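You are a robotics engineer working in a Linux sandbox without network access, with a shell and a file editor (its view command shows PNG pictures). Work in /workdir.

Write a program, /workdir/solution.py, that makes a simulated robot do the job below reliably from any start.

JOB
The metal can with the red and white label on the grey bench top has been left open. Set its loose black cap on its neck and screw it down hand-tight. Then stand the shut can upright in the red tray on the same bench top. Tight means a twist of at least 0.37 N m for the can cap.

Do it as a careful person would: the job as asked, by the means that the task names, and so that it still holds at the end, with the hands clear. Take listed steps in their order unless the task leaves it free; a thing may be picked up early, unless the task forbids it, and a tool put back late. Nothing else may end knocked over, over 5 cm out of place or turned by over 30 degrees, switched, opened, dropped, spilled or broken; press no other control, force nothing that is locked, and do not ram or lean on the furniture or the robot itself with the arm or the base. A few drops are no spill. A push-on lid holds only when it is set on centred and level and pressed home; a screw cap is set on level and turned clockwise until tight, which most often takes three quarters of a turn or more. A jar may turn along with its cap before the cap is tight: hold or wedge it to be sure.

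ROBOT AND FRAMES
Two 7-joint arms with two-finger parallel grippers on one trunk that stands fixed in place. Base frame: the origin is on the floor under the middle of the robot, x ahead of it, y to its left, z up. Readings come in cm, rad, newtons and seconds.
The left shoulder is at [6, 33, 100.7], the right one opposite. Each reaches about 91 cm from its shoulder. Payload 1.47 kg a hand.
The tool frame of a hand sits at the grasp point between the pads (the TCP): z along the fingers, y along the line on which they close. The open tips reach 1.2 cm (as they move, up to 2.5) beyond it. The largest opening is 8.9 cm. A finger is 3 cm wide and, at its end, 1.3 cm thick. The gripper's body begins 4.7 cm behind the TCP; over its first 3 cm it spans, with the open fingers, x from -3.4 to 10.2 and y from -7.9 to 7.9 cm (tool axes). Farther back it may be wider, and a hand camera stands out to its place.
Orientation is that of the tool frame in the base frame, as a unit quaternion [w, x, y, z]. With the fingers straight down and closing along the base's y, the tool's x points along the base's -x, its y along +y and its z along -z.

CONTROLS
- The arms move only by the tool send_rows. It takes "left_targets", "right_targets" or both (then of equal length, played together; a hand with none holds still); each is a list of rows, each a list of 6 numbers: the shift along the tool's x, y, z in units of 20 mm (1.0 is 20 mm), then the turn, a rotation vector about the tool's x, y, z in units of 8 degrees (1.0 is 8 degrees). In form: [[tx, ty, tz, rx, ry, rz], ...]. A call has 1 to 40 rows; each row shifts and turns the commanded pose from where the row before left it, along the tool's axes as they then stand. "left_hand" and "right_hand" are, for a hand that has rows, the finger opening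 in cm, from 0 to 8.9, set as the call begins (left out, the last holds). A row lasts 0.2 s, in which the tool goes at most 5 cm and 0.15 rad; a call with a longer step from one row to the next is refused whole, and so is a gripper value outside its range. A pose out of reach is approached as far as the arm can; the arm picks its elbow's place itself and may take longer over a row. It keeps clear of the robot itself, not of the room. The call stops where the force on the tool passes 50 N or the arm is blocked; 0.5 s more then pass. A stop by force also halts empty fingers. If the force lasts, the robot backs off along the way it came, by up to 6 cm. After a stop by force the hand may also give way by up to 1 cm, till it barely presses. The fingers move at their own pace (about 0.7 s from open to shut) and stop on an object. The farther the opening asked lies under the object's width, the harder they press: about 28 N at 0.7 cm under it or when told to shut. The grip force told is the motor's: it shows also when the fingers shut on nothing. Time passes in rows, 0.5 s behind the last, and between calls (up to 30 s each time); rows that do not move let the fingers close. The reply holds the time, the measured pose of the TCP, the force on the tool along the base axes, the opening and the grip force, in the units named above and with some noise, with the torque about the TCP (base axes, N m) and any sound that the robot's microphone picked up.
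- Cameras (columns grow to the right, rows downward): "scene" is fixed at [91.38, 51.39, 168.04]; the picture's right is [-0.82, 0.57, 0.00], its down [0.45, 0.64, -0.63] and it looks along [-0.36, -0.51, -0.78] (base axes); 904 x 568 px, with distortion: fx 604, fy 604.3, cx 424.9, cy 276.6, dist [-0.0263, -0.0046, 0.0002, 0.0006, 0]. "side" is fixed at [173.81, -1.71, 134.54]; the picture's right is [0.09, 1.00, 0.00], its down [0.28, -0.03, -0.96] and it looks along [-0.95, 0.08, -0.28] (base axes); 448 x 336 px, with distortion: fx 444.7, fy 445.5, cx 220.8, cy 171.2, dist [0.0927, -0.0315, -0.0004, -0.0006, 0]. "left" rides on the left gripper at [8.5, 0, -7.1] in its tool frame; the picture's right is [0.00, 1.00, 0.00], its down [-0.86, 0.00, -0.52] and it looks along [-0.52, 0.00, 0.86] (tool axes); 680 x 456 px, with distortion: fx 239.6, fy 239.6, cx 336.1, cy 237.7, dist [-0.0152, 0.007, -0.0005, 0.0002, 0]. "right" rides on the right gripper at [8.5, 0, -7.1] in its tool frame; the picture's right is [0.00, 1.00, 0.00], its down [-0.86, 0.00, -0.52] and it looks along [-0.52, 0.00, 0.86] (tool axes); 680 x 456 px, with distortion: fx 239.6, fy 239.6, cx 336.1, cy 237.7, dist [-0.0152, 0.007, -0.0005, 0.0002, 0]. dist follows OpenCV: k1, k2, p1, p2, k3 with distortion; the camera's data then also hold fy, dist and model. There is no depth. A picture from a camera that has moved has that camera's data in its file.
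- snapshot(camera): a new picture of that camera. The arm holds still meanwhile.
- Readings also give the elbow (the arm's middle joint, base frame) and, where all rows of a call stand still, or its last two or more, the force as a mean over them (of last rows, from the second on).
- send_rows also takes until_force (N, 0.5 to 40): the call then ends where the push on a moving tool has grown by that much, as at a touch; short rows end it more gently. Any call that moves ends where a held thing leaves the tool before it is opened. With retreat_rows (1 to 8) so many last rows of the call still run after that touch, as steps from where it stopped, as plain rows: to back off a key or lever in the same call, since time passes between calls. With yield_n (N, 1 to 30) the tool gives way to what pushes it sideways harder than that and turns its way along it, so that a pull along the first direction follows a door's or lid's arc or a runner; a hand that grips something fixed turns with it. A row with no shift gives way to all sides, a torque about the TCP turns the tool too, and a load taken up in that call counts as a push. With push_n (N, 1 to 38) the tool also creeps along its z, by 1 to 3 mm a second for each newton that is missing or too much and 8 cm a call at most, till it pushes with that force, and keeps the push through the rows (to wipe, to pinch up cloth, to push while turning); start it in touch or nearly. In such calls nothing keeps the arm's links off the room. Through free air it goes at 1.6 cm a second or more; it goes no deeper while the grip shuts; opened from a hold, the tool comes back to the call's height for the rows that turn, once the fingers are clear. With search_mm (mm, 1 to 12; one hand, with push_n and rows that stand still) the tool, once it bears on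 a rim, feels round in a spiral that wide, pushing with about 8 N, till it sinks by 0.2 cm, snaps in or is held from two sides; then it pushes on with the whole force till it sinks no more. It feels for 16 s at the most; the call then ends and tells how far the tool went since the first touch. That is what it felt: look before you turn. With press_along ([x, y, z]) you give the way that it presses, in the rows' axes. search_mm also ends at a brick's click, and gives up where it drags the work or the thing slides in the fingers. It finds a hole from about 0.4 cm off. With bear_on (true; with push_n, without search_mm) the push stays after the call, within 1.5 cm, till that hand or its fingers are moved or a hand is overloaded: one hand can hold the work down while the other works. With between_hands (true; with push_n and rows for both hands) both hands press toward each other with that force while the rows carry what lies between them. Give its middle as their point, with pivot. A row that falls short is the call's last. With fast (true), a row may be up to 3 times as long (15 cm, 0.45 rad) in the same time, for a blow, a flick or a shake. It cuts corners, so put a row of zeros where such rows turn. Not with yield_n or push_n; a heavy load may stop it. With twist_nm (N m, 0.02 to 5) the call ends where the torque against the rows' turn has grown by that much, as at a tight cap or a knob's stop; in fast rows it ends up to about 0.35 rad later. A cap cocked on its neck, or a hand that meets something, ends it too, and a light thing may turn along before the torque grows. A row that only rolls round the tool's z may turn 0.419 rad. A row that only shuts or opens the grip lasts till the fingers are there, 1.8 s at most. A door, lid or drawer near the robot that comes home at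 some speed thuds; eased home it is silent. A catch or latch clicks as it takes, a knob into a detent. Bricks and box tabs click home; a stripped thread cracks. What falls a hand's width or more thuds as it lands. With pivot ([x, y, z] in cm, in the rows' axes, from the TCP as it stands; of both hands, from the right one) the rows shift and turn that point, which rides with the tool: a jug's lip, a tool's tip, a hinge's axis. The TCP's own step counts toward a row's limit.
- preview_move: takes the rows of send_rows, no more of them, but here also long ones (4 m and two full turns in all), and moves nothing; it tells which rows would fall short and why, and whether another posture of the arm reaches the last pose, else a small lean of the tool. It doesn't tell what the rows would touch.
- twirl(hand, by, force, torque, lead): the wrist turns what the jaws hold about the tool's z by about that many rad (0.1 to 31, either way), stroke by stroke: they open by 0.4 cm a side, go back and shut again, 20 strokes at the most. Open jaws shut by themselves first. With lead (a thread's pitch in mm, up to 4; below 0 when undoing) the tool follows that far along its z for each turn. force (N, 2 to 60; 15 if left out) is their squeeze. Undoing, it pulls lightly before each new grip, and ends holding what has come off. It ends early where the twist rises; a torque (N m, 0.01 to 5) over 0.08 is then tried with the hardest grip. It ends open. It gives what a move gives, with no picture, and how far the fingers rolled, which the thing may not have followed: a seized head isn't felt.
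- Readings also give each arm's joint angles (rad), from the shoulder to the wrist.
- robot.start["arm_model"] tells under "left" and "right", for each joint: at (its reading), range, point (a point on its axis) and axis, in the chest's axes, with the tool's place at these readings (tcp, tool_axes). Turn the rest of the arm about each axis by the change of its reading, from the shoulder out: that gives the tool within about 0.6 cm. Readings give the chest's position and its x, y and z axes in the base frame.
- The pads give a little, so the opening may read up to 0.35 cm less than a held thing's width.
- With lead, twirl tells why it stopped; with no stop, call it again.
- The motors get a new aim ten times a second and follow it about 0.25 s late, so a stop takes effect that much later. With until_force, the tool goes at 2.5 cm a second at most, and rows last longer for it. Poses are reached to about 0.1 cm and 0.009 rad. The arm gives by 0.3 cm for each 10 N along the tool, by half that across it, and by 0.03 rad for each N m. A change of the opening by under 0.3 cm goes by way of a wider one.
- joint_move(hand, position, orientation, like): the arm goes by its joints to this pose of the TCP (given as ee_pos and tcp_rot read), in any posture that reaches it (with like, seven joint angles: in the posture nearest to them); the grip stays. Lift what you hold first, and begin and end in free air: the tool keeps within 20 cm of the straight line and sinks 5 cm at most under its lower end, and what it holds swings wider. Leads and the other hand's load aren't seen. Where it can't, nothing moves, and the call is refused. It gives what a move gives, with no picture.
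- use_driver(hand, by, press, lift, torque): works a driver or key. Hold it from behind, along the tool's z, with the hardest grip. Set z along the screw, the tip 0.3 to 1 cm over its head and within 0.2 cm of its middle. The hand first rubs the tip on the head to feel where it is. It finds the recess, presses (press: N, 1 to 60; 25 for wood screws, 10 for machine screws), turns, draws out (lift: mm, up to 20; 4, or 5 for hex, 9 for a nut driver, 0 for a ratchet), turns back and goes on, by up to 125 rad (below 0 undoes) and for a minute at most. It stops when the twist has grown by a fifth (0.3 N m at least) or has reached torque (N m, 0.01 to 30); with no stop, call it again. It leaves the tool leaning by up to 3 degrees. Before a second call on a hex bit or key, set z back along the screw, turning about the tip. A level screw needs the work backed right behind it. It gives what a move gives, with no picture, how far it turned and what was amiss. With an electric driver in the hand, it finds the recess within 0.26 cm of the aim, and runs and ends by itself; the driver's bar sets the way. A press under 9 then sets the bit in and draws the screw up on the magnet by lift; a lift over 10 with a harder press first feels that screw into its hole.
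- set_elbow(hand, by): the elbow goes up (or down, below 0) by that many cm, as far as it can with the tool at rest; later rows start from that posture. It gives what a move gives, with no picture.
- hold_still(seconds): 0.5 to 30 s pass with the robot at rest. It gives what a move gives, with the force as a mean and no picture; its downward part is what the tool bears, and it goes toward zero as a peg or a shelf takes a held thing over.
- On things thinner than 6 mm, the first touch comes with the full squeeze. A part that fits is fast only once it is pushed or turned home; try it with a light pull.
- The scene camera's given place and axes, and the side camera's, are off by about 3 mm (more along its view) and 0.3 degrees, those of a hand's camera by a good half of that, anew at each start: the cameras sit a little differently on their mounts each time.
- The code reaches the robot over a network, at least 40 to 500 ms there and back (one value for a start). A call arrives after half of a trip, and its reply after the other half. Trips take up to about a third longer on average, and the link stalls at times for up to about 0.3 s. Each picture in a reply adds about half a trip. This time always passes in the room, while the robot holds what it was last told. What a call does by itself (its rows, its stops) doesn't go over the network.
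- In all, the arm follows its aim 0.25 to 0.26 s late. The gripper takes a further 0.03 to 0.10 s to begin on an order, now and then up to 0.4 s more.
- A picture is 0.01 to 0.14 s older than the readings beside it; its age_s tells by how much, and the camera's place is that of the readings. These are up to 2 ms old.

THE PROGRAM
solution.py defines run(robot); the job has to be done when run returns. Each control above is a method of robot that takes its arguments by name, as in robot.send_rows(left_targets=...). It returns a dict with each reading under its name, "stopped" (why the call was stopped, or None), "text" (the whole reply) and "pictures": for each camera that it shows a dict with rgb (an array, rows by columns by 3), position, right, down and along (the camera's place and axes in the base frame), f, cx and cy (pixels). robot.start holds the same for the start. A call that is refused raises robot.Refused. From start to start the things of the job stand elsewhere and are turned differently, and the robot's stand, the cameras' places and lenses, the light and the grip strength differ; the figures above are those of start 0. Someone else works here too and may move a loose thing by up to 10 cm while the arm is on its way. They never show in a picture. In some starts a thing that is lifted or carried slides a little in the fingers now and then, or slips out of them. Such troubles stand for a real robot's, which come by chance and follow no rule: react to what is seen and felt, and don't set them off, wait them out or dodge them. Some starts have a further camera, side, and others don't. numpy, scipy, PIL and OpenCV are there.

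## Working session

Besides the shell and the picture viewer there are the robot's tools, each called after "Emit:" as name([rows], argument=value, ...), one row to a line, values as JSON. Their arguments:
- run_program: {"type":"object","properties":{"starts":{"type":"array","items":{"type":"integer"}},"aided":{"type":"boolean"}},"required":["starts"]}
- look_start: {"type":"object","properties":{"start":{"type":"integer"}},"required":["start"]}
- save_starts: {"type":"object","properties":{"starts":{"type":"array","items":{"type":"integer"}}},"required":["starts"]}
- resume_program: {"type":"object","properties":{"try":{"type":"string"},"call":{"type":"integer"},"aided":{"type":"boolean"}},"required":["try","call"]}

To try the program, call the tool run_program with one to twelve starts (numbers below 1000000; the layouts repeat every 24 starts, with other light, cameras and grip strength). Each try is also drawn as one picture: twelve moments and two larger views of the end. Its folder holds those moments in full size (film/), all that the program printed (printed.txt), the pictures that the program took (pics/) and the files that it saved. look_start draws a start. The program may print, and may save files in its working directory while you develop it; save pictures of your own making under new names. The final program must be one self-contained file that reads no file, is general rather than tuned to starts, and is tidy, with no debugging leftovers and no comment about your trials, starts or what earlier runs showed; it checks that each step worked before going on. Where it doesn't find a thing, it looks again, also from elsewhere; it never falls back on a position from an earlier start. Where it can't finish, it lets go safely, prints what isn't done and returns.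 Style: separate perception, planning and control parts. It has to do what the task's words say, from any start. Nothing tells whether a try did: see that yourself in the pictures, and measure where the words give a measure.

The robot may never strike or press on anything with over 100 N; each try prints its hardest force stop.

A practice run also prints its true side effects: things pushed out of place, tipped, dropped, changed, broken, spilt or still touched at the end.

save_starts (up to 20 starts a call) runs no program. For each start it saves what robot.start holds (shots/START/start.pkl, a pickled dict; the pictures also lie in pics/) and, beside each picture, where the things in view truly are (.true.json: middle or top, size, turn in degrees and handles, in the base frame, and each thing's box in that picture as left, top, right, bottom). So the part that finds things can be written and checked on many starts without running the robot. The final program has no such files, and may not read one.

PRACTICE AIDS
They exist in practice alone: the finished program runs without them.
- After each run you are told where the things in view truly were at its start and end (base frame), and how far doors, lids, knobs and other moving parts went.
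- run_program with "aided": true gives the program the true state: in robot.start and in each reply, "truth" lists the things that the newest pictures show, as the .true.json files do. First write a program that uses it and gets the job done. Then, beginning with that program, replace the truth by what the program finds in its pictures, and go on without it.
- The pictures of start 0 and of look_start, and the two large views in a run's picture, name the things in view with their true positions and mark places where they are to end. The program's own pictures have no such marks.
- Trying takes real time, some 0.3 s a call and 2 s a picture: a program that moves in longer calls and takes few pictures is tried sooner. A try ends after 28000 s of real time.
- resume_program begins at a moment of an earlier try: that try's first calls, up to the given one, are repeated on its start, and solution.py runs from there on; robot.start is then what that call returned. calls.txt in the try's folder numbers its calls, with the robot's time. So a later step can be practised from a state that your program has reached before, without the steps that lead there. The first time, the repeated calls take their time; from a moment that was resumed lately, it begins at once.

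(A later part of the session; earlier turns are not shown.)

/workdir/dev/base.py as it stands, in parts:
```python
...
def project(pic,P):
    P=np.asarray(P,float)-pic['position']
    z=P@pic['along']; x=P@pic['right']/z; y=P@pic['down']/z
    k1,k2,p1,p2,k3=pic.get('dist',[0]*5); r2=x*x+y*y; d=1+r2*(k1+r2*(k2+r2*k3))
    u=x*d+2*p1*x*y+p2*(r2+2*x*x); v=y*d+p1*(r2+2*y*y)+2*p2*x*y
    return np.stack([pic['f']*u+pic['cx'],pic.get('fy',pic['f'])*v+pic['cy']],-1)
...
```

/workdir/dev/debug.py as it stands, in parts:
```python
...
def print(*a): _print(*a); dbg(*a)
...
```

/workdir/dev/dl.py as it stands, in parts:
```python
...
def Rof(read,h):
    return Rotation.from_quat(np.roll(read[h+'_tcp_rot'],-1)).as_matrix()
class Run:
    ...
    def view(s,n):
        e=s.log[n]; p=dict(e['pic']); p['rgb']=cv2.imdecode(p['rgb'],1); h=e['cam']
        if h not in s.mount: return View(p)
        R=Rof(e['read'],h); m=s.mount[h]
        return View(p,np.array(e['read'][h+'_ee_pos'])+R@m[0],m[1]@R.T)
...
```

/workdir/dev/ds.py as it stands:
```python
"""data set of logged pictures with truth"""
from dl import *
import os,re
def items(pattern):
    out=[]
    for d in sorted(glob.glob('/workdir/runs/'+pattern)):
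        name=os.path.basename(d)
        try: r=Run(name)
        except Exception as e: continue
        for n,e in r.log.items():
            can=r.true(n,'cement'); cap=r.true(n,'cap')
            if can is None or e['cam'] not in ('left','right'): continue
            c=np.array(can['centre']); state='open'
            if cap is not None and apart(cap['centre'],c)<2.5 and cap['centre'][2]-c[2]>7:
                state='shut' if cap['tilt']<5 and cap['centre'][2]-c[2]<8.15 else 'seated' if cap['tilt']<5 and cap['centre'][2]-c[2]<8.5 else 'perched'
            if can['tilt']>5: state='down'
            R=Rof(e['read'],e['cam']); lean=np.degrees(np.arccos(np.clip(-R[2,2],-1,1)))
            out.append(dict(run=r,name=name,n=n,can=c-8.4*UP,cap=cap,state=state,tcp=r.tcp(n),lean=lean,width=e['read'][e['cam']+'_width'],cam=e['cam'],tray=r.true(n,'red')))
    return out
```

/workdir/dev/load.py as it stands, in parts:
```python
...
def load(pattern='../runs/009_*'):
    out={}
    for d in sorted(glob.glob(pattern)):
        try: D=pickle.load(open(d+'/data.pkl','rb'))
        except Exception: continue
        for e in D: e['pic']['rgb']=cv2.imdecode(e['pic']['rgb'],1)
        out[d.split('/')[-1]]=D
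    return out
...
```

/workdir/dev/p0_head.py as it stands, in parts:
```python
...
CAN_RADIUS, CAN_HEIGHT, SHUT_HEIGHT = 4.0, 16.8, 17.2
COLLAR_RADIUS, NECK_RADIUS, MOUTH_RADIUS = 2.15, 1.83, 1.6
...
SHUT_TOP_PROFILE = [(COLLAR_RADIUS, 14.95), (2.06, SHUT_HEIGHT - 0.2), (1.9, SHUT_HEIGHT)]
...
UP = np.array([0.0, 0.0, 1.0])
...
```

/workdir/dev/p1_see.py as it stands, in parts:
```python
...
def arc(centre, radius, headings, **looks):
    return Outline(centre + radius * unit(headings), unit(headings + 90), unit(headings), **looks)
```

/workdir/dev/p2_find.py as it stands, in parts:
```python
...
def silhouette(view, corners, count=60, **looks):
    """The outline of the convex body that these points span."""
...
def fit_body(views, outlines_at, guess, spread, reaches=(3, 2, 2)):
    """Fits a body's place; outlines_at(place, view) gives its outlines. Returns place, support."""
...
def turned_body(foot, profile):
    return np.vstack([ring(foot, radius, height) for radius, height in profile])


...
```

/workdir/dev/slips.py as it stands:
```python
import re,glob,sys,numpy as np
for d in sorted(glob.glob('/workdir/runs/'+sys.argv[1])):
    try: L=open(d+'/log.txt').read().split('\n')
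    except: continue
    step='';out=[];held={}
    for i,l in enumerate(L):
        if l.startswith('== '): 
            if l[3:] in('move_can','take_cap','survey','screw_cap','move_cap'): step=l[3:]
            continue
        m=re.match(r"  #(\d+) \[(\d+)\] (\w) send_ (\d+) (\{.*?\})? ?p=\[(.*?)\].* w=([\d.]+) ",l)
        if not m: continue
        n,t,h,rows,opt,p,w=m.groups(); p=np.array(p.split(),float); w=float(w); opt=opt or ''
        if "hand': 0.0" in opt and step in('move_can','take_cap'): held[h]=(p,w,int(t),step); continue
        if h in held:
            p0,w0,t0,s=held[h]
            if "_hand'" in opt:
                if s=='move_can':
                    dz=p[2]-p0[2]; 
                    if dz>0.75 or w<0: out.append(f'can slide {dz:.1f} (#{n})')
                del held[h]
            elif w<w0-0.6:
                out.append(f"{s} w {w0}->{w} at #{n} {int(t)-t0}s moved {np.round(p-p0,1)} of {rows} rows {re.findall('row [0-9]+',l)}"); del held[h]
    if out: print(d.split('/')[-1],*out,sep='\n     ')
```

Emit:
run_program(starts=[322,143,109,316,325,326,327,328,329,330,331,332], aided=true)

```text
start 322: the program ran to its end; ended at 357 s after 193 calls; force stops 0; side effects: none; picture: runs/033_start322/film.png
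truly, at the start (base frame, cm): empty cement can middle [73.4, -10.2, 88.4], turned -84.0 degrees; red parts tray middle [70.0, 6.5, 84.2], turned 8.0 degrees
truly, at the end (base frame, cm): empty cement can middle [69.9, 6.4, 88.8], turned -77.0 degrees; red parts tray middle [70.0, 6.5, 84.2], turned 8.0 degrees; can cap middle [69.9, 6.4, 96.8], turned 11.0 degrees
truly, parts that move: left in button slides from 0 (shut) to 4 (open) mm: -0 at the start, -0 to -0 on the way, -0 at the end; left out button slides from 0 (shut) to 4 (open) mm: -0 at the start, -0 to -0 on the way, -0 at the end; right out button slides from 0 (shut) to 4 (open) mm: -0 at the start, -0 to -0 on the way, -0 at the end; right in button slides from 0 (shut) to 4 (open) mm: -0 at the start, -0 to -0 on the way, -0 at the end
The cap is tightened to 0.62 N m.
Setback: what the right hand held has slipped
Done: the can is shut tight and stands in the tray.

start 143: the program ran to its end; ended at 244 s after 114 calls; force stops 0; side effects: none; picture: runs/033_start143/film.png
truly, at the start (base frame, cm): empty cement can middle [79.0, -12.1, 88.4], turned -49.0 degrees; red parts tray middle [70.9, 8.2, 84.2], turned -2.0 degrees
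truly, at the end (base frame, cm): empty cement can middle [70.8, 8.2, 88.8], turned -47.0 degrees; red parts tray middle [70.9, 8.2, 84.2], turned -2.0 degrees; can cap middle [70.8, 8.2, 96.8], turned 14.0 degrees
truly, parts that move: left out button slides from 0 (shut) to 4 (open) mm: -0 at the start, -0 to -0 on the way, -0 at the end
The cap is tightened to 0.70 N m.
Done: the can is shut tight and stands in the tray.

start 109: the program ran to its end; ended at 359 s after 166 calls; force stops 0; side effects: none; picture: runs/033_start109/film.png
truly, at the start (base frame, cm): empty cement can middle [66.8, 3.0, 88.4], turned 38.0 degrees; red parts tray middle [72.8, 29.7, 84.2], turned 80.0 degrees
truly, at the end (base frame, cm): empty cement can middle [72.5, 29.7, 88.8], turned 45.0 degrees; red parts tray middle [72.8, 29.7, 84.2], turned 80.0 degrees; can cap middle [72.5, 29.7, 96.7], turned 2.0 degrees
truly, parts that move: left out button slides from 0 (shut) to 4 (open) mm: -0 at the start, -0 to -0 on the way, -0 at the end; enabling button slides from 0 (shut) to 4 (open) mm: -0 at the start, -0 to -0 on the way, -0 at the end; mode switch turns from 0 (shut) to 60 (open) degrees: 0 at the start, 0 to 0 on the way, 0 at the end
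The cap is tightened to 0.79 N m.
Setback: what the left hand held has slipped
Done: the can is shut tight and stands in the tray.

start 316: the program ran to its end; ended at 360 s after 179 calls; force stops 0; side effects: none; picture: runs/033_start316/film.png
truly, at the start (base frame, cm): empty cement can middle [88.1, -1.5, 88.4], turned -7.0 degrees; red parts tray middle [70.9, 22.6, 84.2], turned -43.0 degrees
truly, at the end (base frame, cm): empty cement can middle [70.8, 22.6, 88.8], turned -18.0 degrees; red parts tray middle [70.9, 22.6, 84.2], turned -43.0 degrees; can cap middle [70.8, 22.6, 96.8], turned -2.0 degrees
truly, parts that move: left out button slides from 0 (shut) to 4 (open) mm: -0 at the start, -0 to -0 on the way, -0 at the end
The left hand could not go to rest: it found no way there; nothing moved
The cap is tightened to 0.63 N m.
Done: the can is shut tight and stands in the tray.

start 325: the program ran to its end; ended at 272 s after 139 calls; force stops 0; side effects: none; picture: runs/033_start325/film.png
truly, at the start (base frame, cm): empty cement can middle [66.8, 3.0, 88.4], turned 38.0 degrees; red parts tray middle [72.8, 29.7, 84.2], turned 80.0 degrees
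truly, at the end (base frame, cm): empty cement can middle [72.8, 29.7, 88.8], turned 38.0 degrees; red parts tray middle [72.8, 29.7, 84.2], turned 80.0 degrees; can cap middle [72.8, 29.7, 96.8], turned 8.0 degrees
truly, parts that move: left out button slides from 0 (shut) to 4 (open) mm: -0 at the start, -0 to -0 on the way, -0 at the end; enabling button slides from 0 (shut) to 4 (open) mm: -0 at the start, -0 to -0 on the way, -0 at the end; mode switch turns from 0 (shut) to 60 (open) degrees: 0 at the start, 0 to 0 on the way, 0 at the end
The cap is tightened to 0.61 N m.
Done: the can is shut tight and stands in the tray.

start 326: the program ran to its end; ended at 280 s after 146 calls; force stops 0; side effects: none; picture: runs/033_start326/film.png
truly, at the start (base frame, cm): empty cement can middle [79.8, 9.1, 88.4], turned 151.0 degrees; red parts tray middle [67.0, 30.9, 84.2], turned -78.0 degrees; can cap middle [67.0, -15.0, 80.8], turned -90.0 degrees
truly, at the end (base frame, cm): empty cement can middle [67.2, 31.0, 88.8], turned 148.0 degrees; red parts tray middle [67.0, 30.9, 84.2], turned -78.0 degrees; can cap middle [67.2, 31.0, 96.8], turned -7.0 degrees
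truly, parts that move: left out button slides from 0 (shut) to 4 (open) mm: -0 at the start, -0 to -0 on the way, -0 at the end; enabling button slides from 0 (shut) to 4 (open) mm: -0 at the start, -0 to -0 on the way, -0 at the end; mode switch turns from 0 (shut) to 60 (open) degrees: 0 at the start, 0 to 0 on the way, 0 at the end
The cap is tightened to 0.68 N m.
Done: the can is shut tight and stands in the tray.

start 327: the program ran to its end; ended at 408 s after 190 calls; force stops 0; side effects: none; picture: runs/033_start327/film.png
truly, at the start (base frame, cm): empty cement can middle [81.8, -9.2, 88.4], turned 41.0 degrees; red parts tray middle [71.6, 40.3, 84.2], turned 15.0 degrees
truly, at the end (base frame, cm): empty cement can middle [71.3, 40.8, 88.8], turned 44.0 degrees; red parts tray middle [71.5, 40.7, 84.2], turned 15.0 degrees; can cap middle [71.3, 40.8, 96.8], turned 16.0 degrees
truly, parts that move: left out button slides from 0 (shut) to 4 (open) mm: -0 at the start, -0 to -0 on the way, -0 at the end; enabling button slides from 0 (shut) to 4 (open) mm: -0 at the start, -0 to -0 on the way, -0 at the end; mode switch turns from 0 (shut) to 60 (open) degrees: 0 at the start, 0 to 0 on the way, 0 at the end
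The cap is tightened to 0.65 N m.
Setback: what the left hand held had slid by 3 cm
Done: the can is shut tight and stands in the tray.

start 328: the program ran to its end; ended at 318 s after 146 calls; force stops 0; side effects: none; picture: runs/033_start328/film.png
truly, at the start (base frame, cm): empty cement can middle [76.7, -3.3, 88.4], turned 129.0 degrees; red parts tray middle [74.3, 34.0, 84.2], turned 67.0 degrees
truly, at the end (base frame, cm): empty cement can middle [74.2, 34.2, 88.8], turned 138.0 degrees; red parts tray middle [74.3, 34.0, 84.2], turned 67.0 degrees; can cap middle [74.2, 34.2, 96.8], turned 11.0 degrees
truly, parts that move: left out button slides from 0 (shut) to 4 (open) mm: -0 at the start, -0 to -0 on the way, -0 at the end; enabling button slides from 0 (shut) to 4 (open) mm: -0 at the start, -0 to -0 on the way, -0 at the end; mode switch turns from 0 (shut) to 60 (open) degrees: 0 at the start, 0 to 0 on the way, 0 at the end
The cap is tightened to 0.71 N m.
Done: the can is shut tight and stands in the tray.

start 329: the program ran to its end; ended at 284 s after 140 calls; force stops 0; side effects: none; picture: runs/033_start329/film.png
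truly, at the start (base frame, cm): empty cement can middle [78.4, -8.7, 88.4], turned -73.0 degrees; red parts tray middle [72.4, 19.6, 84.2], turned -90.0 degrees
truly, at the end (base frame, cm): empty cement can middle [72.3, 19.8, 88.8], turned -74.0 degrees; red parts tray middle [72.4, 19.6, 84.2], turned -90.0 degrees; can cap middle [72.3, 19.8, 96.8], turned 4.0 degrees
truly, parts that move: left out button slides from 0 (shut) to 4 (open) mm: -0 at the start, -0 to -0 on the way, -0 at the end; enabling button slides from 0 (shut) to 4 (open) mm: -0 at the start, -0 to -0 on the way, -0 at the end
The cap is tightened to 0.68 N m.
Done: the can is shut tight and stands in the tray.

start 330: the program ran to its end; ended at 307 s after 149 calls; force stops 0; side effects: none; picture: runs/033_start330/film.png
truly, at the start (base frame, cm): empty cement can middle [77.5, -6.4, 88.4], turned -7.0 degrees; red parts tray middle [70.8, 30.5, 84.2], turned 23.0 degrees
truly, at the end (base frame, cm): empty cement can middle [70.8, 30.4, 88.8], turned -9.0 degrees; red parts tray middle [70.8, 30.5, 84.2], turned 23.0 degrees; can cap middle [70.8, 30.4, 96.8], turned 7.0 degrees
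truly, parts that move: left out button slides from 0 (shut) to 4 (open) mm: -0 at the start, -0 to -0 on the way, -0 at the end; enabling button slides from 0 (shut) to 4 (open) mm: -0 at the start, -0 to -0 on the way, -0 at the end; mode switch turns from 0 (shut) to 60 (open) degrees: 0 at the start, 0 to 0 on the way, 0 at the end
The cap is tightened to 0.62 N m.
Done: the can is shut tight and stands in the tray.

start 331: the program ran to its end; ended at 320 s after 142 calls; force stops 0; side effects: none; picture: runs/033_start331/film.png
truly, at the start (base frame, cm): empty cement can middle [73.2, -9.8, 88.4], turned -109.0 degrees; red parts tray middle [74.0, 10.7, 84.2], turned -151.0 degrees
truly, at the end (base frame, cm): empty cement can middle [73.8, 10.6, 88.8], turned -110.0 degrees; red parts tray middle [74.0, 10.7, 84.2], turned -151.0 degrees; can cap middle [73.8, 10.6, 96.8], turned -2.0 degrees
truly, parts that move: left out button slides from 0 (shut) to 4 (open) mm: -0 at the start, -0 to -0 on the way, -0 at the end
The cap is tightened to 0.65 N m.
Done: the can is shut tight and stands in the tray.

start 332: the program ran to its end; ended at 278 s after 139 calls; force stops 0; side effects: none; picture: runs/033_start332/film.png
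truly, at the start (base frame, cm): empty cement can middle [80.6, 3.9, 88.4], turned -59.0 degrees; red parts tray middle [67.6, 31.8, 84.2], turned -152.0 degrees
truly, at the end (base frame, cm): empty cement can middle [68.0, 31.8, 88.8], turned -60.0 degrees; red parts tray middle [67.6, 31.8, 84.2], turned -152.0 degrees; can cap middle [68.0, 31.8, 96.8], turned 7.0 degrees
truly, parts that move: left out button slides from 0 (shut) to 4 (open) mm: -0 at the start, -0 to -0 on the way, -0 at the end; enabling button slides from 0 (shut) to 4 (open) mm: -0 at the start, -0 to -0 on the way, -0 at the end; mode switch turns from 0 (shut) to 60 (open) degrees: 0 at the start, 0 to 0 on the way, 0 at the end
The cap is tightened to 0.61 N m.
Done: the can is shut tight and stands in the tray.
```

```bash
cd /workdir/dev && export OMP_NUM_THREADS=1 OPENBLAS_NUM_THREADS=1 && python3 slides.py '033*' | cut -c1-260; cat > t_held.py <<'EOF'
from ds import *
its=[i for i in items(sys.argv[1]) if 7<i['width']<8.3]
ims=[]
for i in its:
    v=i['run'].view(i['n']); print(i['name'],i['n'],i['state'],'lean %.0f'%i['lean'],i['tcp'],i['can'])
    im=v.rgb[...,::-1].copy()
    for o in (shut_can_outlines if i['state']=='shut' else open_can_outlines)(i['can'],v):
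        for p in v.project(o.points): cv2.circle(im,tuple(p.astype(int)),2,(0,255,0),-1)
    cv2.putText(im,f"{i['name']} {i['n']} {i['lean']:.0f} up{i['can'][2]-80:.1f}",(5,25),0,0.8,(0,255,255),2)
    ims.append(cv2.resize(im,None,fx=.45,fy=.45,interpolation=cv2.INTER_AREA))
while len(ims)%5: ims.append(ims[0]*0)
cv2.imwrite('/tmp/held.png',np.vstack([np.hstack(ims[k:k+5]) for k in range(0,len(ims),5)]))
EOF
python3 t_held.py '033*'; grep -B12 -A8 "could not go" ../runs/033_start316/log.txt | cut -c1-220
```

```text
033_start109 122 [up 10.9 side 0 slide 10.9 w 0.0 0 row 5]
033_start143 17 [up 1.4 side 0 slide 0.0 w 7.9 1 ] [up 1.4 side 12 slide 1.4 w 7.8 0 ] [up 1.5 side 12 slide 1.5 w 7.8  row 2]
033_start316 18 [up 1.3 side 0 slide -0.1 w 7.9 0 ] [up 1.6 side 23 slide 1.6 w 8.0 0 ] [up 1.6 side 23 slide 1.6 w 8.0  row 2]
033_start322 148 [up 11.2 side 0 slide 11.3 w 0.0 0 row 5]
033_start327 133 [up 11.0 side 0 slide 3.0 w 8.0 1 ] [up 11.2 side 16 slide 3.0 w 8.0 1 ] [up 3.4 side 16 slide 3.0 w 8.0 1 row 18]
033_start109 20 open lean 55 [66.18  2.7  91.48] [66.7  3.1 81.5]
033_start109 99 shut lean 55 [65.4  -7.07 91.45] [65.9 -6.7 81.2]
033_start109 146 shut lean 55 [ 72.55  10.1  101.38] [73.1 10.  91.1]
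033_start143 19 open lean 55 [ 78.62 -12.15  91.52] [ 79.  -12.   81.4]
033_start143 96 shut lean 55 [ 67.47 -11.3  101.27] [ 67.9 -11.   91. ]
033_start316 20 open lean 55 [87.53 -1.98 91.32] [88.2 -1.8 81.4]
033_start316 50 open lean 55 [64.98 -3.95 91.41] [65.4 -3.7 81.4]
033_start316 131 shut lean 55 [64.72 -4.   91.51] [65.2 -3.7 81.4]
033_start316 158 shut lean 55 [ 67.01   5.07 101.11] [67.5  5.  90.8]
033_start322 45 open lean 55 [ 72.96 -10.44  91.48] [ 73.3 -10.3  81.4]
033_start322 125 shut lean 55 [ 63.1  -15.22  91.53] [ 63.5 -15.1  81.5]
033_start322 172 shut lean 55 [ 69.69  -9.82 101.14] [70.1 -9.5 91. ]
033_start325 19 open lean 55 [65.83  2.55 91.71] [66.8  3.1 81.3]
033_start325 95 shut lean 55 [66.03 -7.3  91.47] [66.4 -7.1 81.2]
033_start325 120 shut lean 55 [ 72.29   9.82 101.26] [72.8  9.8 91.1]
033_start326 21 open lean 55 [79.21  9.3  91.27] [79.8  9.1 81.1]
033_start326 100 shut lean 55 [62.63 -0.29 91.45] [63.1  0.1 81.4]
033_start326 127 shut lean 55 [ 69.86  11.44 101.2 ] [70.6 11.6 91. ]
033_start327 21 open lean 55 [81.14 -9.68 91.55] [82.  -9.4 81.1]
033_start327 107 shut lean 55 [64.64 -3.5  91.49] [65.  -3.7 81.2]
033_start327 135 shut lean 55 [ 74.42  24.59 101.26] [74.8 24.7 88.1]
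033_start327 166 shut lean 55 [71.18 40.09 92.69] [71.8 40.2 81.7]
033_start328 19 open lean 55 [76.21 -3.61 91.65] [76.8 -3.4 81.6]
033_start328 101 shut lean 55 [64.74 -3.98 91.4 ] [65.1 -3.7 81.1]
033_start328 127 shut lean 55 [ 70.36  14.05 101.19] [70.9 14.1 91.1]
033_start329 23 open lean 55 [77.77 -8.88 91.63] [78.5 -8.6 81.4]
033_start329 96 shut lean 55 [63.71 -3.12 91.49] [64.2 -2.9 81.3]
033_start329 121 shut lean 60 [ 68.46  -0.19 101.15] [68.8  0.1 91.1]
033_start330 20 open lean 55 [76.96 -6.56 91.24] [77.5 -6.4 81. ]
033_start330 102 shut lean 55 [65.62 -6.93 91.51] [66.  -7.  81.4]
033_start330 130 shut lean 55 [ 75.58  15.21 101.01] [76.  15.3 90.8]
033_start331 19 open lean 55 [72.51 -9.87 91.51] [73.  -9.7 81.4]
033_start331 98 shut lean 55 [ 64.77 -10.43  91.53] [65.  -9.9 81.4]
033_start331 123 shut lean 55 [ 76.69  -5.26 101.16] [77.  -5.1 91. ]
033_start332 19 open lean 55 [80.02  4.05 91.46] [80.7  3.8 81.4]
033_start332 94 shut lean 55 [62.46 -0.89 91.63] [62.9 -1.  81.5]
033_start332 120 shut lean 55 [ 69.72  16.14 101.38] [70.3 16.  91.1]
        TRUE ment can [88.1, -1.5, 88.4] 0 -7.0
        TRUE rts tray [70.9, 22.6, 84.2] 0 -43.0
== clear_hands
  #1 [5] r joint 0  p=[ 50.   -48.02 118.  ] F=[ 0. -0.  0.] Tz=0.0 w=8.88 q=[-2.2  1.   2.2  2.1 -0.5  1.  -0.3] ez=118  
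  #2 [6] r set_e 0 {'by': np.float64(-14.219999999999999)} p=[ 50.   -47.99 117.98] F=[ 0. -1. -0.] Tz=-0.02 w=8.88 q=[-1.7  1.6  2.4  2.  -1.2  1.6  0. ] ez=104  
The left hand could not go to rest: it found no way there; nothing moved
== survey
  #4 [10] r send_ 10  p=[ 53.89 -19.9  115.74] F=[ 1. -0. -0.] Tz=0.02 w=8.88 q=[-1.3  1.1  2.3  2.1 -1.3  1.3  0.8] ez=116  
        TRUE can cap [72.0, -15.0, 80.8] 0 -90.0
  #5 [16] l send_ 27  p=[ 54.01  24.06 115.94] F=[ 0.  1. -0.] Tz=-0.06 w=8.87 q=[ 0.3 -0.5 -0.1  2.3 -0.1  0.6  0.1] ez=129  
  #6 snap right
  #7 snap left
      find_tray -> Tray(centre=array([70.83, 22.63, 79.93]), heading=np.float64(137.36127973825384)) (0.3s)
      find_thing -> [88.16 -1.41 79.93] (0.8s)
```

View /tmp/held.png

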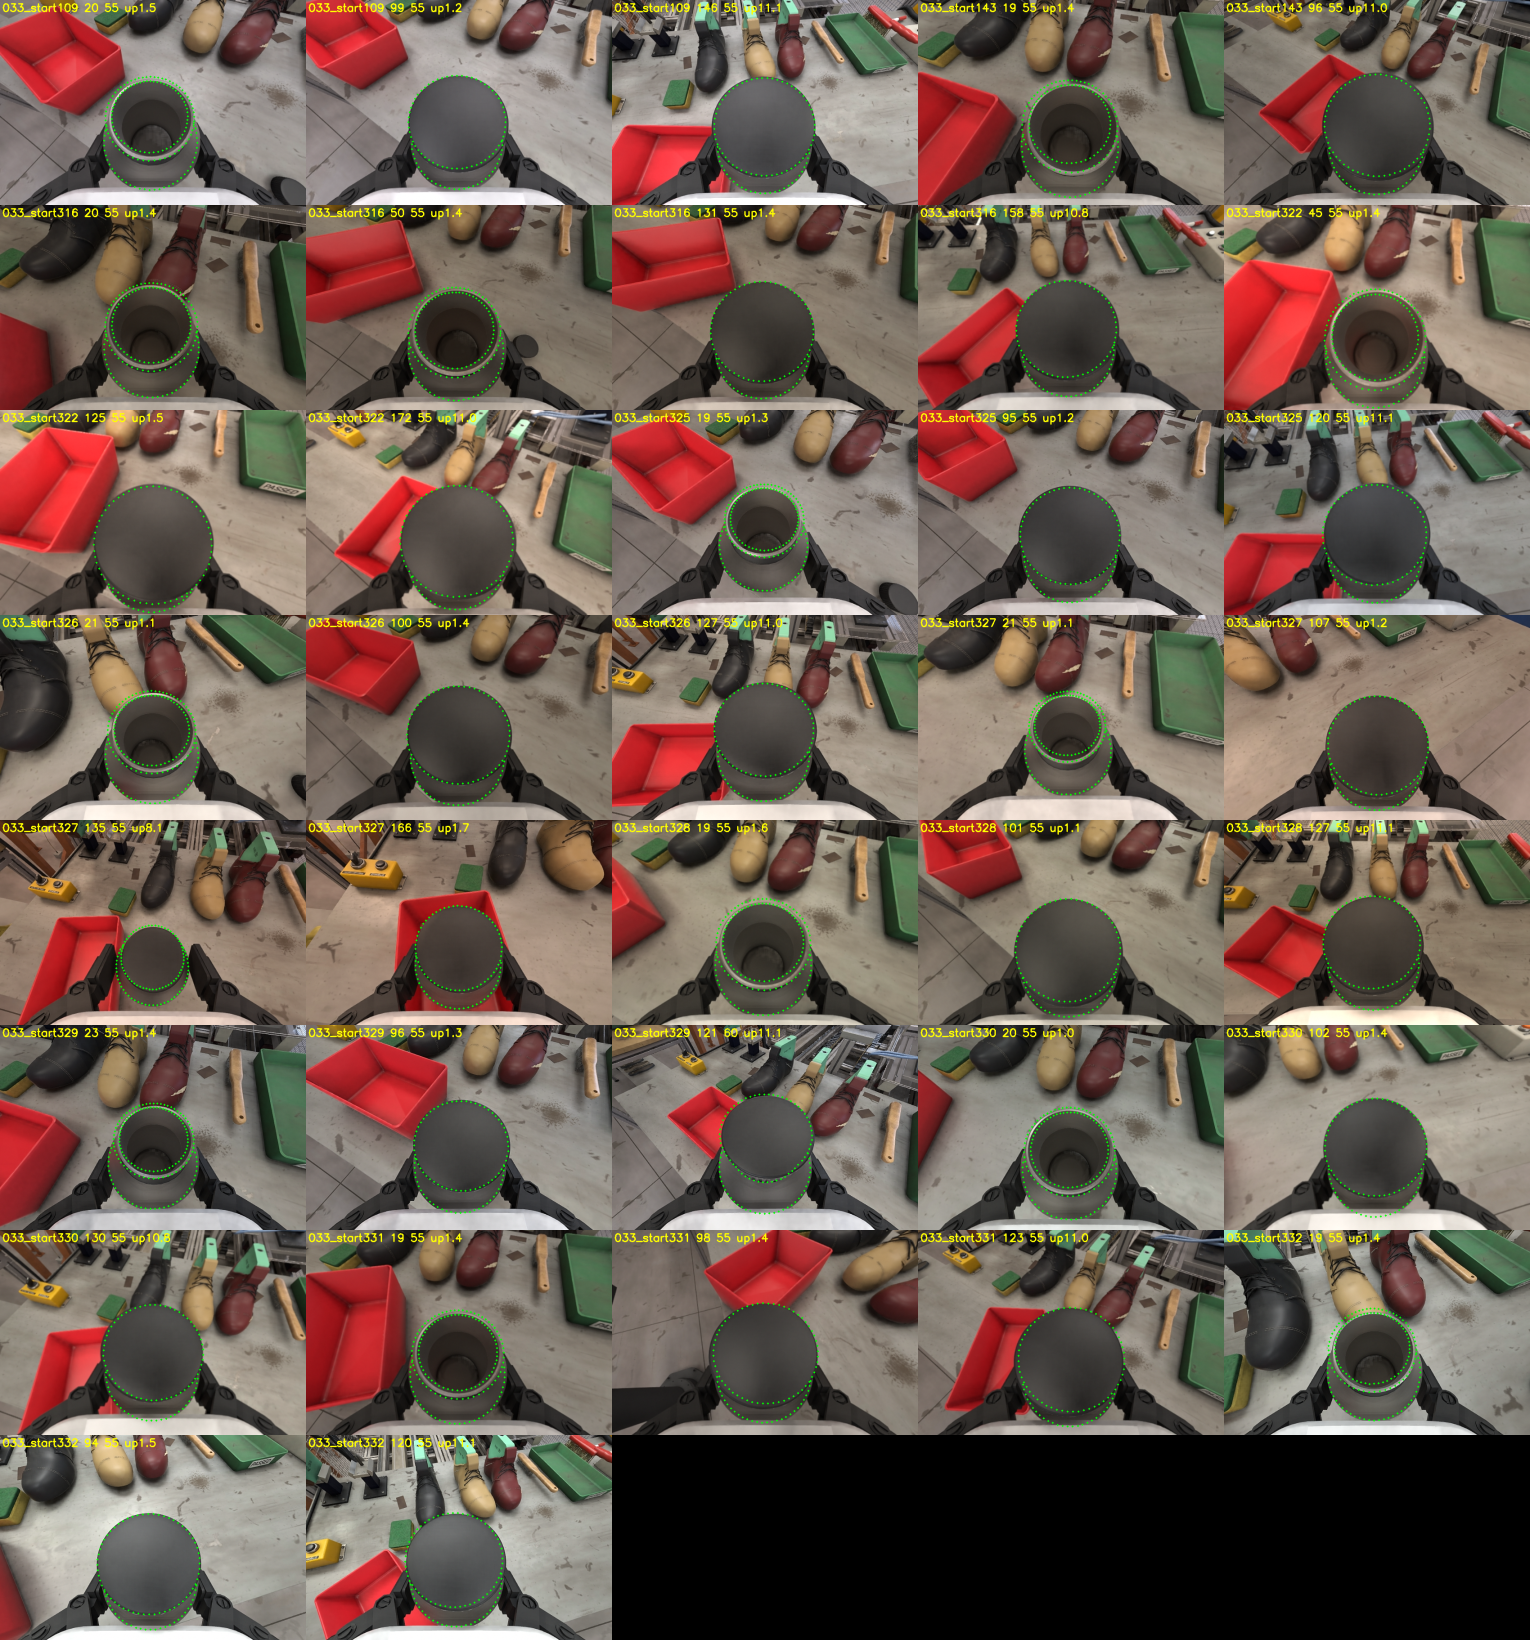

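```bash
cd /workdir/dev && export OMP_NUM_THREADS=1 OPENBLAS_NUM_THREADS=1 && cat > t_held2.py <<'EOF'
from ds import *
import time
def top_outline(shut):
    radius,height=(2.06,SHUT_HEIGHT-0.15) if shut else (MOUTH_RADIUS,CAN_HEIGHT)
    return lambda foot,view:[arc(foot+height*UP,radius,np.arange(0,360,5.0),contrast=0)]
def top2(shut):
    return (lambda foot,view:[silhouette(view,turned_body(foot,SHUT_TOP_PROFILE),contrast=0)]) if shut else top_outline(False)
its=[i for i in items(sys.argv[1]) if 7<i['width']<8.3]
for i in its:
    v=i['run'].view(i['n']); R=Rof(i['run'].log[i['n']]['read'],i['cam']); f=R[:,2]*[1,1,0]; f/=np.linalg.norm(f)
    exp=i['tcp']+0.6*f-(11.0 if i['name'][-3:]=='327' and i['n']==166 else 10.2)*UP
    out=[]
    t=time.process_time()
    for sink in (0,1,2,3.5,5.5):
        foot,s=fit_body([v],top2(i['state']=='shut'),exp-sink*UP,[.5,.5,.5],(20,10,5,3))
        out.append(f"{exp[2]-foot[2]:5.1f}/{s.mean():.2f}")
    print(i['name'],'%3d'%i['n'],i['state'],'true sink %.1f'%(exp[2]-i['can'][2]),*out,'%.2f'%(time.process_time()-t))
EOF
python3 t_held2.py '033*'
```

```text
033_start109  20 open true sink -0.2  -0.4/1.00   1.1/0.83   1.1/0.85   5.2/0.83   4.8/0.97 0.05
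033_start109  99 shut true sink 0.1  -0.1/1.00  -0.1/1.00  -0.1/1.00   0.2/0.40   4.1/0.25 0.04
033_start109 146 shut true sink 0.1  -0.1/1.00  -0.1/1.00  -0.1/1.00   3.5/0.00   5.5/0.02 0.04
033_start143  19 open true sink -0.1  -0.3/1.00   0.3/0.46   1.4/0.86   1.4/0.86   4.5/0.85 0.04
033_start143  96 shut true sink 0.1  -0.2/1.00  -0.2/1.00   2.0/0.00   3.5/0.00   5.5/0.00 0.04
033_start316  20 open true sink -0.3  -0.4/1.00   1.0/0.75   1.0/0.76   4.9/0.94   4.8/0.93 0.03
033_start316  50 open true sink -0.2  -0.4/1.00   1.1/0.75   1.3/0.99   4.6/0.93   4.6/0.93 0.03
033_start316 131 shut true sink -0.1  -0.1/1.00  -0.1/1.00   0.2/0.38   3.2/0.23   4.8/0.18 0.05
033_start316 158 shut true sink 0.1  -0.0/1.00  -0.0/1.00   0.2/0.45   3.5/0.00   5.8/0.05 0.04
033_start322  45 open true sink -0.1  -0.3/1.00   1.4/0.90   1.4/0.90   1.4/0.90   4.6/0.90 0.05
033_start322 125 shut true sink -0.2  -0.3/1.00   1.0/0.00   2.0/0.00   3.5/0.00   5.5/0.00 0.05
033_start322 172 shut true sink -0.1  -0.1/0.98   1.0/0.00   2.0/0.00   3.5/0.00   5.5/0.00 0.05
033_start325  19 open true sink 0.2   0.1/1.00   1.2/0.89   1.2/0.89   6.6/0.86   6.6/0.86 0.04
033_start325  95 shut true sink 0.1  -0.1/1.00  -0.1/1.00   0.1/0.52   3.5/0.00   5.5/0.00 0.04
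033_start325 120 shut true sink -0.0  -0.2/1.00  -0.2/1.00  -0.0/0.72   3.5/0.25   5.5/0.00 0.04
033_start326  21 open true sink -0.0  -0.2/1.00   1.3/0.92   1.3/0.92   6.2/0.82   5.9/0.82 0.04
033_start326 100 shut true sink -0.1  -0.2/1.00  -0.2/1.00  -0.2/1.00   0.2/0.35   5.4/0.23 0.04
033_start326 127 shut true sink 0.0  -0.1/1.00  -0.1/1.00  -0.1/1.00  -0.1/1.00   0.1/0.47 0.04
033_start327  21 open true sink 0.2   0.1/1.00   1.8/0.97   1.8/0.96   1.8/0.96   9.8/0.60 0.04
033_start327 107 shut true sink 0.1  -0.0/1.00  -0.0/1.00   2.0/0.00   3.5/0.00   5.5/0.00 0.04
033_start327 135 shut true sink 3.0  -0.1/0.68   0.9/0.68   1.5/0.65   2.9/1.00   2.9/1.00 0.04
033_start327 166 shut true sink -0.0  -0.1/1.00  -0.1/1.00  -0.1/1.00  -0.1/0.80   3.3/0.25 0.04
033_start328  19 open true sink -0.1  -0.3/1.00   1.3/0.83   1.3/0.83   4.6/0.90   4.5/0.96 0.04
033_start328 101 shut true sink 0.1  -0.0/1.00  -0.0/1.00   2.0/0.00   3.5/0.00   5.5/0.00 0.05
033_start328 127 shut true sink -0.1  -0.2/1.00  -0.2/1.00   0.1/0.40   3.5/0.00   5.5/0.00 0.06
033_start329  23 open true sink 0.0  -0.2/1.00   1.5/0.97   1.6/0.96   1.6/0.94   7.0/0.75 0.03
033_start329  96 shut true sink -0.0  -0.1/1.00  -0.1/1.00  -0.1/1.00   0.1/0.58   1.7/0.27 0.07
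033_start329 121 shut true sink -0.1  -0.2/0.95  -0.2/0.95  -1.4/0.65  -0.7/0.65  -0.1/0.75 0.04
033_start330  20 open true sink 0.0  -0.2/1.00   1.3/0.78   1.1/0.72   5.0/0.93   4.5/0.94 0.03
033_start330 102 shut true sink -0.1  -0.2/1.00  -0.2/1.00   0.3/0.33   3.5/0.00   3.9/0.22 0.04
033_start330 130 shut true sink 0.0  -0.1/1.00  -0.1/1.00  -0.1/0.77   3.5/0.00   5.5/0.02 0.04
033_start331  19 open true sink -0.1  -0.3/1.00   1.3/0.85   1.3/0.86   5.0/0.89   4.6/0.94 0.03
033_start331  98 shut true sink -0.1  -0.2/1.00  -0.2/1.00   2.0/0.00   3.5/0.00   5.5/0.00 0.06
033_start331 123 shut true sink -0.0  -0.1/0.98  -0.1/1.00   2.0/0.00   3.5/0.00   5.5/0.00 0.05
033_start332  19 open true sink -0.1  -0.4/1.00   1.1/0.81   1.1/0.81   4.6/0.96   4.7/0.89 0.03
033_start332  94 shut true sink -0.1  -0.2/1.00  -0.2/1.00   2.0/0.03   3.5/0.02   5.4/0.02 0.04
033_start332 120 shut true sink 0.1   0.0/1.00   0.0/1.00   0.0/1.00   3.5/0.00   5.5/0.00 0.04
```

```bash
cd /workdir/dev && export OMP_NUM_THREADS=1 OPENBLAS_NUM_THREADS=1 && sed -e "s/top2(i\['state'\]=='shut')/(lambda f,v:(SHUT_CAN if i['state']=='shut' else OPEN_CAN).outlines(f,v)[:-1])/; s/(0,1,2,3.5,5.5)/(0,1.5,3,4.5,6)/" t_held2.py > t_held3.py && python3 t_held3.py '033*'
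```

```text
033_start109  20 open true sink -0.2  -0.2/0.53   1.3/0.63   1.3/0.62   6.4/0.44   6.5/0.45 0.10
033_start109  99 shut true sink 0.1  -0.1/1.00  -0.1/1.00   3.0/0.00   4.5/0.00   6.0/0.00 0.10
033_start109 146 shut true sink 0.1  -0.1/1.00  -0.1/1.00   3.0/0.00   4.5/0.00   6.0/0.00 0.11
033_start143  19 open true sink -0.1  -0.1/0.53   1.4/0.48   2.2/0.22   5.9/0.29   6.6/0.38 0.14
033_start143  96 shut true sink 0.1  -0.2/0.95   1.5/0.00   3.0/0.00   4.5/0.00   6.0/0.00 0.11
033_start316  20 open true sink -0.3  -0.4/0.56   1.3/0.62   5.6/0.43   5.6/0.44   5.6/0.44 0.14
033_start316  50 open true sink -0.2  -0.4/0.57   1.2/0.44   1.1/0.43   4.4/0.53   5.8/0.56 0.14
033_start316 131 shut true sink -0.1  -0.1/0.97  -0.1/0.97   3.0/0.00   4.5/0.00   6.0/0.00 0.10
033_start316 158 shut true sink 0.1  -0.0/0.97  -0.0/0.93   3.0/0.00   4.5/0.00   6.0/0.00 0.11
033_start322  45 open true sink -0.1  -0.2/0.52   1.8/0.28   1.8/0.28   5.5/0.34   6.7/0.43 0.14
033_start322 125 shut true sink -0.2  -0.3/0.78   1.5/0.00   3.0/0.00   4.5/0.00   6.0/0.00 0.10
033_start322 172 shut true sink -0.1  -0.1/0.68   1.5/0.00   3.0/0.00   4.5/0.00   6.0/0.00 0.11
033_start325  19 open true sink 0.2   0.1/0.63   1.7/0.59   2.2/0.53   6.7/0.38   7.8/0.45 0.14
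033_start325  95 shut true sink 0.1  -0.1/0.98  -0.1/0.98   3.0/0.00   4.5/0.00   6.0/0.00 0.11
033_start325 120 shut true sink -0.0  -0.2/0.92  -0.2/0.92   3.0/0.00   4.5/0.00   6.0/0.00 0.06
033_start326  21 open true sink -0.0   0.0/0.57   1.5/0.57   1.5/0.57   7.2/0.38   7.6/0.42 0.09
033_start326 100 shut true sink -0.1  -0.2/0.98  -0.2/0.98  -0.2/0.98   2.7/0.17   6.0/0.00 0.06
033_start326 127 shut true sink 0.0  -0.1/0.90  -0.1/0.90  -0.1/0.90  -0.1/0.90   0.7/0.22 0.06
033_start327  21 open true sink 0.2   0.3/0.58   1.8/0.53   1.8/0.51   9.4/0.33   9.5/0.33 0.12
033_start327 107 shut true sink 0.1  -0.0/0.95   1.5/0.00   3.0/0.00   4.5/0.00   6.0/0.00 0.10
033_start327 135 shut true sink 3.0  -0.3/0.30   1.3/0.33   2.9/0.93   2.9/0.93   2.9/0.93 0.10
033_start327 166 shut true sink -0.0  -0.1/0.98  -0.1/0.98  -0.1/0.98   4.5/0.00   6.0/0.00 0.10
033_start328  19 open true sink -0.1  -0.3/0.59   1.3/0.48   1.3/0.48   5.0/0.49   6.4/0.59 0.07
033_start328 101 shut true sink 0.1  -0.0/0.93   1.5/0.00   3.0/0.00   4.5/0.00   6.0/0.00 0.06
033_start328 127 shut true sink -0.1  -0.2/0.97   1.5/0.00   3.0/0.00   4.5/0.00   6.0/0.00 0.06
033_start329  23 open true sink 0.0   0.1/0.62   1.6/0.59   1.6/0.57   8.0/0.38   8.1/0.38 0.12
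033_start329  96 shut true sink -0.0  -0.1/1.00  -0.1/1.00  -0.1/1.00   0.0/0.25   4.1/0.17 0.10
033_start329 121 shut true sink -0.1  -0.2/0.83  -1.2/0.43  -1.6/0.47  -1.1/0.43  -0.9/0.33 0.10
033_start330  20 open true sink 0.0  -0.2/0.57   1.5/0.53   1.3/0.48   4.9/0.47   6.2/0.56 0.12
033_start330 102 shut true sink -0.1  -0.2/0.95   1.5/0.00   3.0/0.00   4.5/0.00   6.0/0.00 0.09
033_start330 130 shut true sink 0.0  -0.1/0.87   1.5/0.00   3.0/0.00   4.5/0.00   6.0/0.00 0.09
033_start331  19 open true sink -0.1  -0.3/0.57   1.3/0.53   1.3/0.50   5.1/0.42   6.4/0.61 0.12
033_start331  98 shut true sink -0.1  -0.2/0.93   1.5/0.00   3.0/0.00   4.5/0.00   6.0/0.00 0.06
033_start331 123 shut true sink -0.0  -0.1/0.82   1.5/0.00   3.0/0.00   4.5/0.00   6.0/0.00 0.06
033_start332  19 open true sink -0.1  -0.1/0.57   1.4/0.62   1.4/0.66   5.9/0.42   7.1/0.58 0.07
033_start332  94 shut true sink -0.1  -0.2/1.00   1.5/0.00   3.0/0.00   4.5/0.00   6.0/0.00 0.08
033_start332 120 shut true sink 0.1   0.0/0.90  -0.0/0.92   3.0/0.00   4.5/0.00   6.0/0.00 0.08
```

```bash
cd /workdir/dev && python3 slips.py '0*' | grep -B1 take_cap | cut -c1-200; echo; grep -l "take_cap" ../runs/*/log.txt | wc -l; grep -c "== take_cap" ../runs/*/log.txt | awk -F: '{s+=$2} END{print s}'; ls ../runs | wc -l
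```

```text
     can slide 1.5 (#41)
     take_cap w 4.12->0.0 at #97 62s moved [ 0.3  7.2 20.1] of 12 rows ['row 8']
--
017_start12
     take_cap w 4.09->0.01 at #420 4s moved [-7.3 11.6 18.4] of 10 rows ['row 10']
--
027_start118
     take_cap w 4.1->0.0 at #22 4s moved [ -2.2 -13.    1.5] of 9 rows []
--
032_start322
     take_cap w 4.12->0.0 at #21 4s moved [ -1.9 -10.9   1.4] of 8 rows []

102
160
150
```

```bash
cd /workdir/runs && python3 ../dev/slips.py '0*' | grep -B3 "moved \[ 0.3  7.2" | head -3; for d in 017_start12; do grep -n -A14 "#420 " $d/log.txt | cut -c1-200; done; for d in $(grep -l "#97 .*w=0.0 " 0*/log.txt); do echo $d; grep -A10 "#97 " $d | cut -c1-200; done
```

```text
017_start10
     can slide 1.5 (#41)
     take_cap w 4.12->0.0 at #97 62s moved [ 0.3  7.2 20.1] of 12 rows ['row 8']
706:  #420 [904] r send_ 10  p=[ 65.    -3.62 100.92] F=[0. 0. 0.] Tz=-0.01 w=0.01 q=0.5 stopped in row 10 (right hand): the held thing left the tool; the commanded pose is now th ['heard: thud']
707-        TRUE can cap [104.1, -8.3, 81.0] 176 -118.0
708-Setback: the right hand lost what it held
709-== clear_hands
710-  #421 [906] r send_ 3 {'right_hand': 6.2} p=[ 65.    -3.63 100.93] F=[-0. -1. -0.] Tz=0.02 w=6.25 q=0.5  
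711-        TRUE can cap [104.3, -8.4, 80.8] 180 -130.0
712-  #422 [907] r send_ 6  p=[ 64.69  -3.62 104.84] F=[-1.  1. -0.] Tz=0.01 w=6.25 q=0.6  
713-  #423 [908] r send_ 1  p=[ 64.73  -3.55 104.92] F=[ 1. -0.  0.] Tz=0.02 w=6.25 q=0.6  
714-  #424 [912] r send_ 17 {'right_hand': 8.9} p=[ 50.04 -47.9  118.36] F=[0. 1. 0.] Tz=-0.05 w=8.88 q=-0.3  
715-  #425 [914] r joint 0  p=[ 49.98 -48.03 117.99] F=[-0.  1. -1.] Tz=-0.01 w=8.88 q=[ 0.5 -0.6 -0.8  2.1  0.1  0.9 -0.8]  
716-  #426 [915] l send_ 3 {'left_hand': 8.9} p=[64.98 -3.87 86.59] F=[-0.  0. -0.] Tz=-0.01 w=8.89 q=-0.7  
717-  #427 [917] l send_ 6  p=[57.84 -0.56 87.67] F=[ 0.  0. -1.] Tz=0.0 w=8.89 q=-0.6  
718-  #428 [920] l send_ 6  p=[ 57.99  -0.3  104.7 ] F=[ 0. -1. -0.] Tz=0.01 w=8.89 q=-0.6  
719-  #429 [925] l send_ 17 {'left_hand': 8.9} p=[ 49.95  47.85 118.31] F=[-0. -0.  1.] Tz=-0.01 w=8.89 q=1.9  
720-  #430 [930] l joint 0  p=[ 50.04  47.99 118.05] F=[-0.  1.  0.] Tz=0.0 w=8.89 q=[ 0.5 -0.6 -0.8  2.1  0.1  0.9 -0.8]  
017_start10/log.txt
  #97 [214] r send_ 12  p=[ 65.16 -23.81 102.49] F=[-1.  1. -1.] Tz=0.0 w=0.0 q=0.6 stopped in row 8 (right hand): the held thing left the tool; the commanded pose is now the 
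        TRUE ment can [66.1, -13.8, 88.5] 3 -71.0
        TRUE can cap [65.8, -14.0, 96.7] 3 -144.0
  #98 [223] r send_ 40 {'until_force': 3} p=[ 64.86 -30.75  83.68] F=[1. 1. 0.] Tz=-0.01 w=0.0 q=0.4  
  #99 [225] r send_ 3 {'until_force': 3} p=[ 64.95 -31.31  82.45] F=[ 0.  1. -0.] Tz=0.05 w=0.0 q=0.4 stopped in row 3 (right hand): the force on the tool changed by as much as was asked; the  
  #100 [227] r send_ 3 {'right_hand': 6.2} p=[ 64.88 -31.25  82.42] F=[ 0. -0.  0.] Tz=-0.01 w=6.15 q=0.4  
  #101 [229] r send_ 6  p=[ 64.78 -31.06  90.42] F=[ 0. -0.  0.] Tz=0.01 w=6.15 q=0.4  
  #102 [231] r send_ 5  p=[ 64.69 -31.32 104.81] F=[-1. -0.  0.] Tz=-0.02 w=6.15 q=0.5  
  #103 [234] r send_ 13 {'right_hand': 8.9} p=[ 50.37 -47.89 118.06] F=[-0.  1. -0.] Tz=-0.04 w=8.87 q=-0.3  
  #104 [236] r joint 0  p=[ 50.01 -48.06 118.  ] F=[-1. -0.  0.] Tz=-0.01 w=8.87 q=[ 0.5 -0.6 -0.8  2.1  0.1  0.9 -0.8]  
  #105 [238] l send_ 3 {'left_hand': 8.9} p=[ 64.9  -13.82  86.83] F=[ 1.  1. -0.] Tz=-0.01 w=8.88 q=1.8  
```

```bash
cd /workdir/runs && grep -l "could not go to rest" */printed.txt; cat 033_start316/log.txt | head -40 | cut -c1-200; python3 - <<'EOF'
import pickle,numpy as np
for r in ('033_start316','029_start124','033_start325'):
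    s=pickle.load(open(f'/workdir/runs/{r}/data.pkl','rb'))['start']
    print(r,s['left_ee_pos'],s['left_joint angles'],s['right_ee_pos'],s['right_joint angles'])
EOF
```

```text
031_start316/printed.txt
033_start316/printed.txt
        TRUE ment can [88.1, -1.5, 88.4] 0 -7.0
        TRUE rts tray [70.9, 22.6, 84.2] 0 -43.0
== clear_hands
  #1 [5] r joint 0  p=[ 50.   -48.02 118.  ] F=[ 0. -0.  0.] Tz=0.0 w=8.88 q=[-2.2  1.   2.2  2.1 -0.5  1.  -0.3] ez=118  
  #2 [6] r set_e 0 {'by': np.float64(-14.219999999999999)} p=[ 50.   -47.99 117.98] F=[ 0. -1. -0.] Tz=-0.02 w=8.88 q=[-1.7  1.6  2.4  2.  -1.2  1.6  0. ] ez=104  
The left hand could not go to rest: it found no way there; nothing moved
== survey
  #4 [10] r send_ 10  p=[ 53.89 -19.9  115.74] F=[ 1. -0. -0.] Tz=0.02 w=8.88 q=[-1.3  1.1  2.3  2.1 -1.3  1.3  0.8] ez=116  
        TRUE can cap [72.0, -15.0, 80.8] 0 -90.0
  #5 [16] l send_ 27  p=[ 54.01  24.06 115.94] F=[ 0.  1. -0.] Tz=-0.06 w=8.87 q=[ 0.3 -0.5 -0.1  2.3 -0.1  0.6  0.1] ez=129  
  #6 snap right
  #7 snap left
      find_tray -> Tray(centre=array([70.83, 22.63, 79.93]), heading=np.float64(137.36127973825384)) (0.3s)
      find_thing -> [88.16 -1.41 79.93] (0.8s)
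      find_bench_height -> 79.89657612537133 (1.1s)
      find_tray -> Tray(centre=array([70.82, 22.64, 79.92]), heading=np.float64(137.3785385343895)) (0.3s)
      find_thing -> [88.2  -1.42 79.9 ] (0.7s)
      find_thing -> [ 72.1  -14.99  79.9 ] (0.6s)
      read_scene -> Scene(bench=np.float64(79.89657612537133), edge=60.0, tray=Tray(centre=array([70.82, 22.64, 79.92]), heading=np.float64(137.3785385343895)), can=array([88.2 , -1.42, 79.9 ]), cap=a
== move_can
== take_can
  #8 [27] l send_ 9  p=[ 50.17  47.84 117.96] F=[1. 0. 1.] Tz=0.03 w=8.87 q=[ 0.5 -0.6 -0.8  2.1  0.1  0.9 -0.8] ez=126  
  #9 [30] r send_ 10  p=[ 77.01  -5.86 109.86] F=[-1. -1. -0.] Tz=0.03 w=8.88 q=[-0.5  1.2  1.7  1.4 -1.8  0.9  0.8] ez=112  
      preview every row is in reach
  #10 [31] r send_ 3 {'right_hand': 8.9} p=[ 76.87  -5.77 101.9 ] F=[-0.  0.  0.] Tz=0.0 w=8.88 q=[-0.6  1.2  1.6  1.6 -1.9  0.8  0.9] ez=110  
  #11 snap right
      refine_can_from_side -> [88.31 -1.41 79.9 ] (0.0s)
  #12 [33] r send_ 3 {'right_hand': 8.9} p=[80.02 -4.42 95.77] F=[ 1.  0. -0.] Tz=-0.03 w=8.88 q=[-0.5  1.3  1.5  1.4 -2.   0.7  0.9] ez=107  
  #13 snap right
      refine_can_from_side -> [88.08 -1.56 79.89] (0.0s)
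      tray_has_moved -> False (0.1s)
  #14 [34] r send_ 1  p=[82.29 -3.77 93.95] F=[0. 1. 0.] Tz=-0.01 w=8.88 q=[-0.4  1.4  1.5  1.3 -2.   0.7  0.8] ez=104  
  #15 [35] r send_ 1  p=[82.22 -3.89 94.08] F=[ 0.  1. -0.] Tz=0.01 w=8.88 q=[-0.4  1.4  1.5  1.3 -2.   0.7  0.8] ez=105  
  #16 [38] r send_ 7 {'until_force': 4} p=[87.58 -1.74 90.3 ] F=[-0.  0.  0.] Tz=-0.03 w=8.88 q=[-0.1  1.5  1.5  0.8 -2.   0.6  0.6] ez=101  
  #17 [39] r send_ 1 {'until_force': 4} p=[87.43 -1.8  89.98] F=[-0. -0. -1.] Tz=-0.01 w=8.88 q=[-0.1  1.6  1.5  0.8 -2.   0.6  0.6] ez=101  
  #18 [41] r send_ 4 {'right_hand': 0.0} p=[87.43 -1.79 89.98] F=[ 1. -1. -1.] Tz=0.0 w=7.89 q=[-0.1  1.6  1.5  0.8 -2.   0.6  0.6] ez=101  
  #19 [42] r send_ 1  p=[87.53 -1.98 91.32] F=[-1.  0. -1.] Tz=-0.01 w=7.89 q=[-0.1  1.5  1.5  0.8 -1.9  0.6  0.6] ez=101  
        TRUE ment can [88.2, -1.7, 89.8] 0 -7.0
  #20 snap right
  #21 [47] r send_ 16  p=[64.56 -3.92 91.55] F=[0. 0. 2.] Tz=0.0 w=7.96 q=[-0.8  1.2  1.5  2.1 -2.3  0.9  1.4] ez=110  
033_start316 [36.78, 13.41, 116.94] [1.119, -0.361, -0.412, 1.78, -0.143, 1.695, -2.428] [37.43, -11.5, 111.7] [0.941, -0.33, -0.274, 1.929, -0.087, 1.531, -2.456]
029_start124 [36.79, 13.4, 112.19] [0.799, -0.372, -0.182, 1.958, -0.066, 1.55, -2.51] [36.6, -13.95, 119.81] [1.044, -0.328, -0.36, 1.674, -0.117, 1.775, -2.464]
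033_start325 [35.21, 17.13, 113.98] [1.283, -0.564, -0.525, 1.97, -0.272, 1.669, -2.342] [36.99, -12.82, 120.23] [1.002, -0.283, -0.325, 1.628, -0.091, 1.78, -2.471]
```

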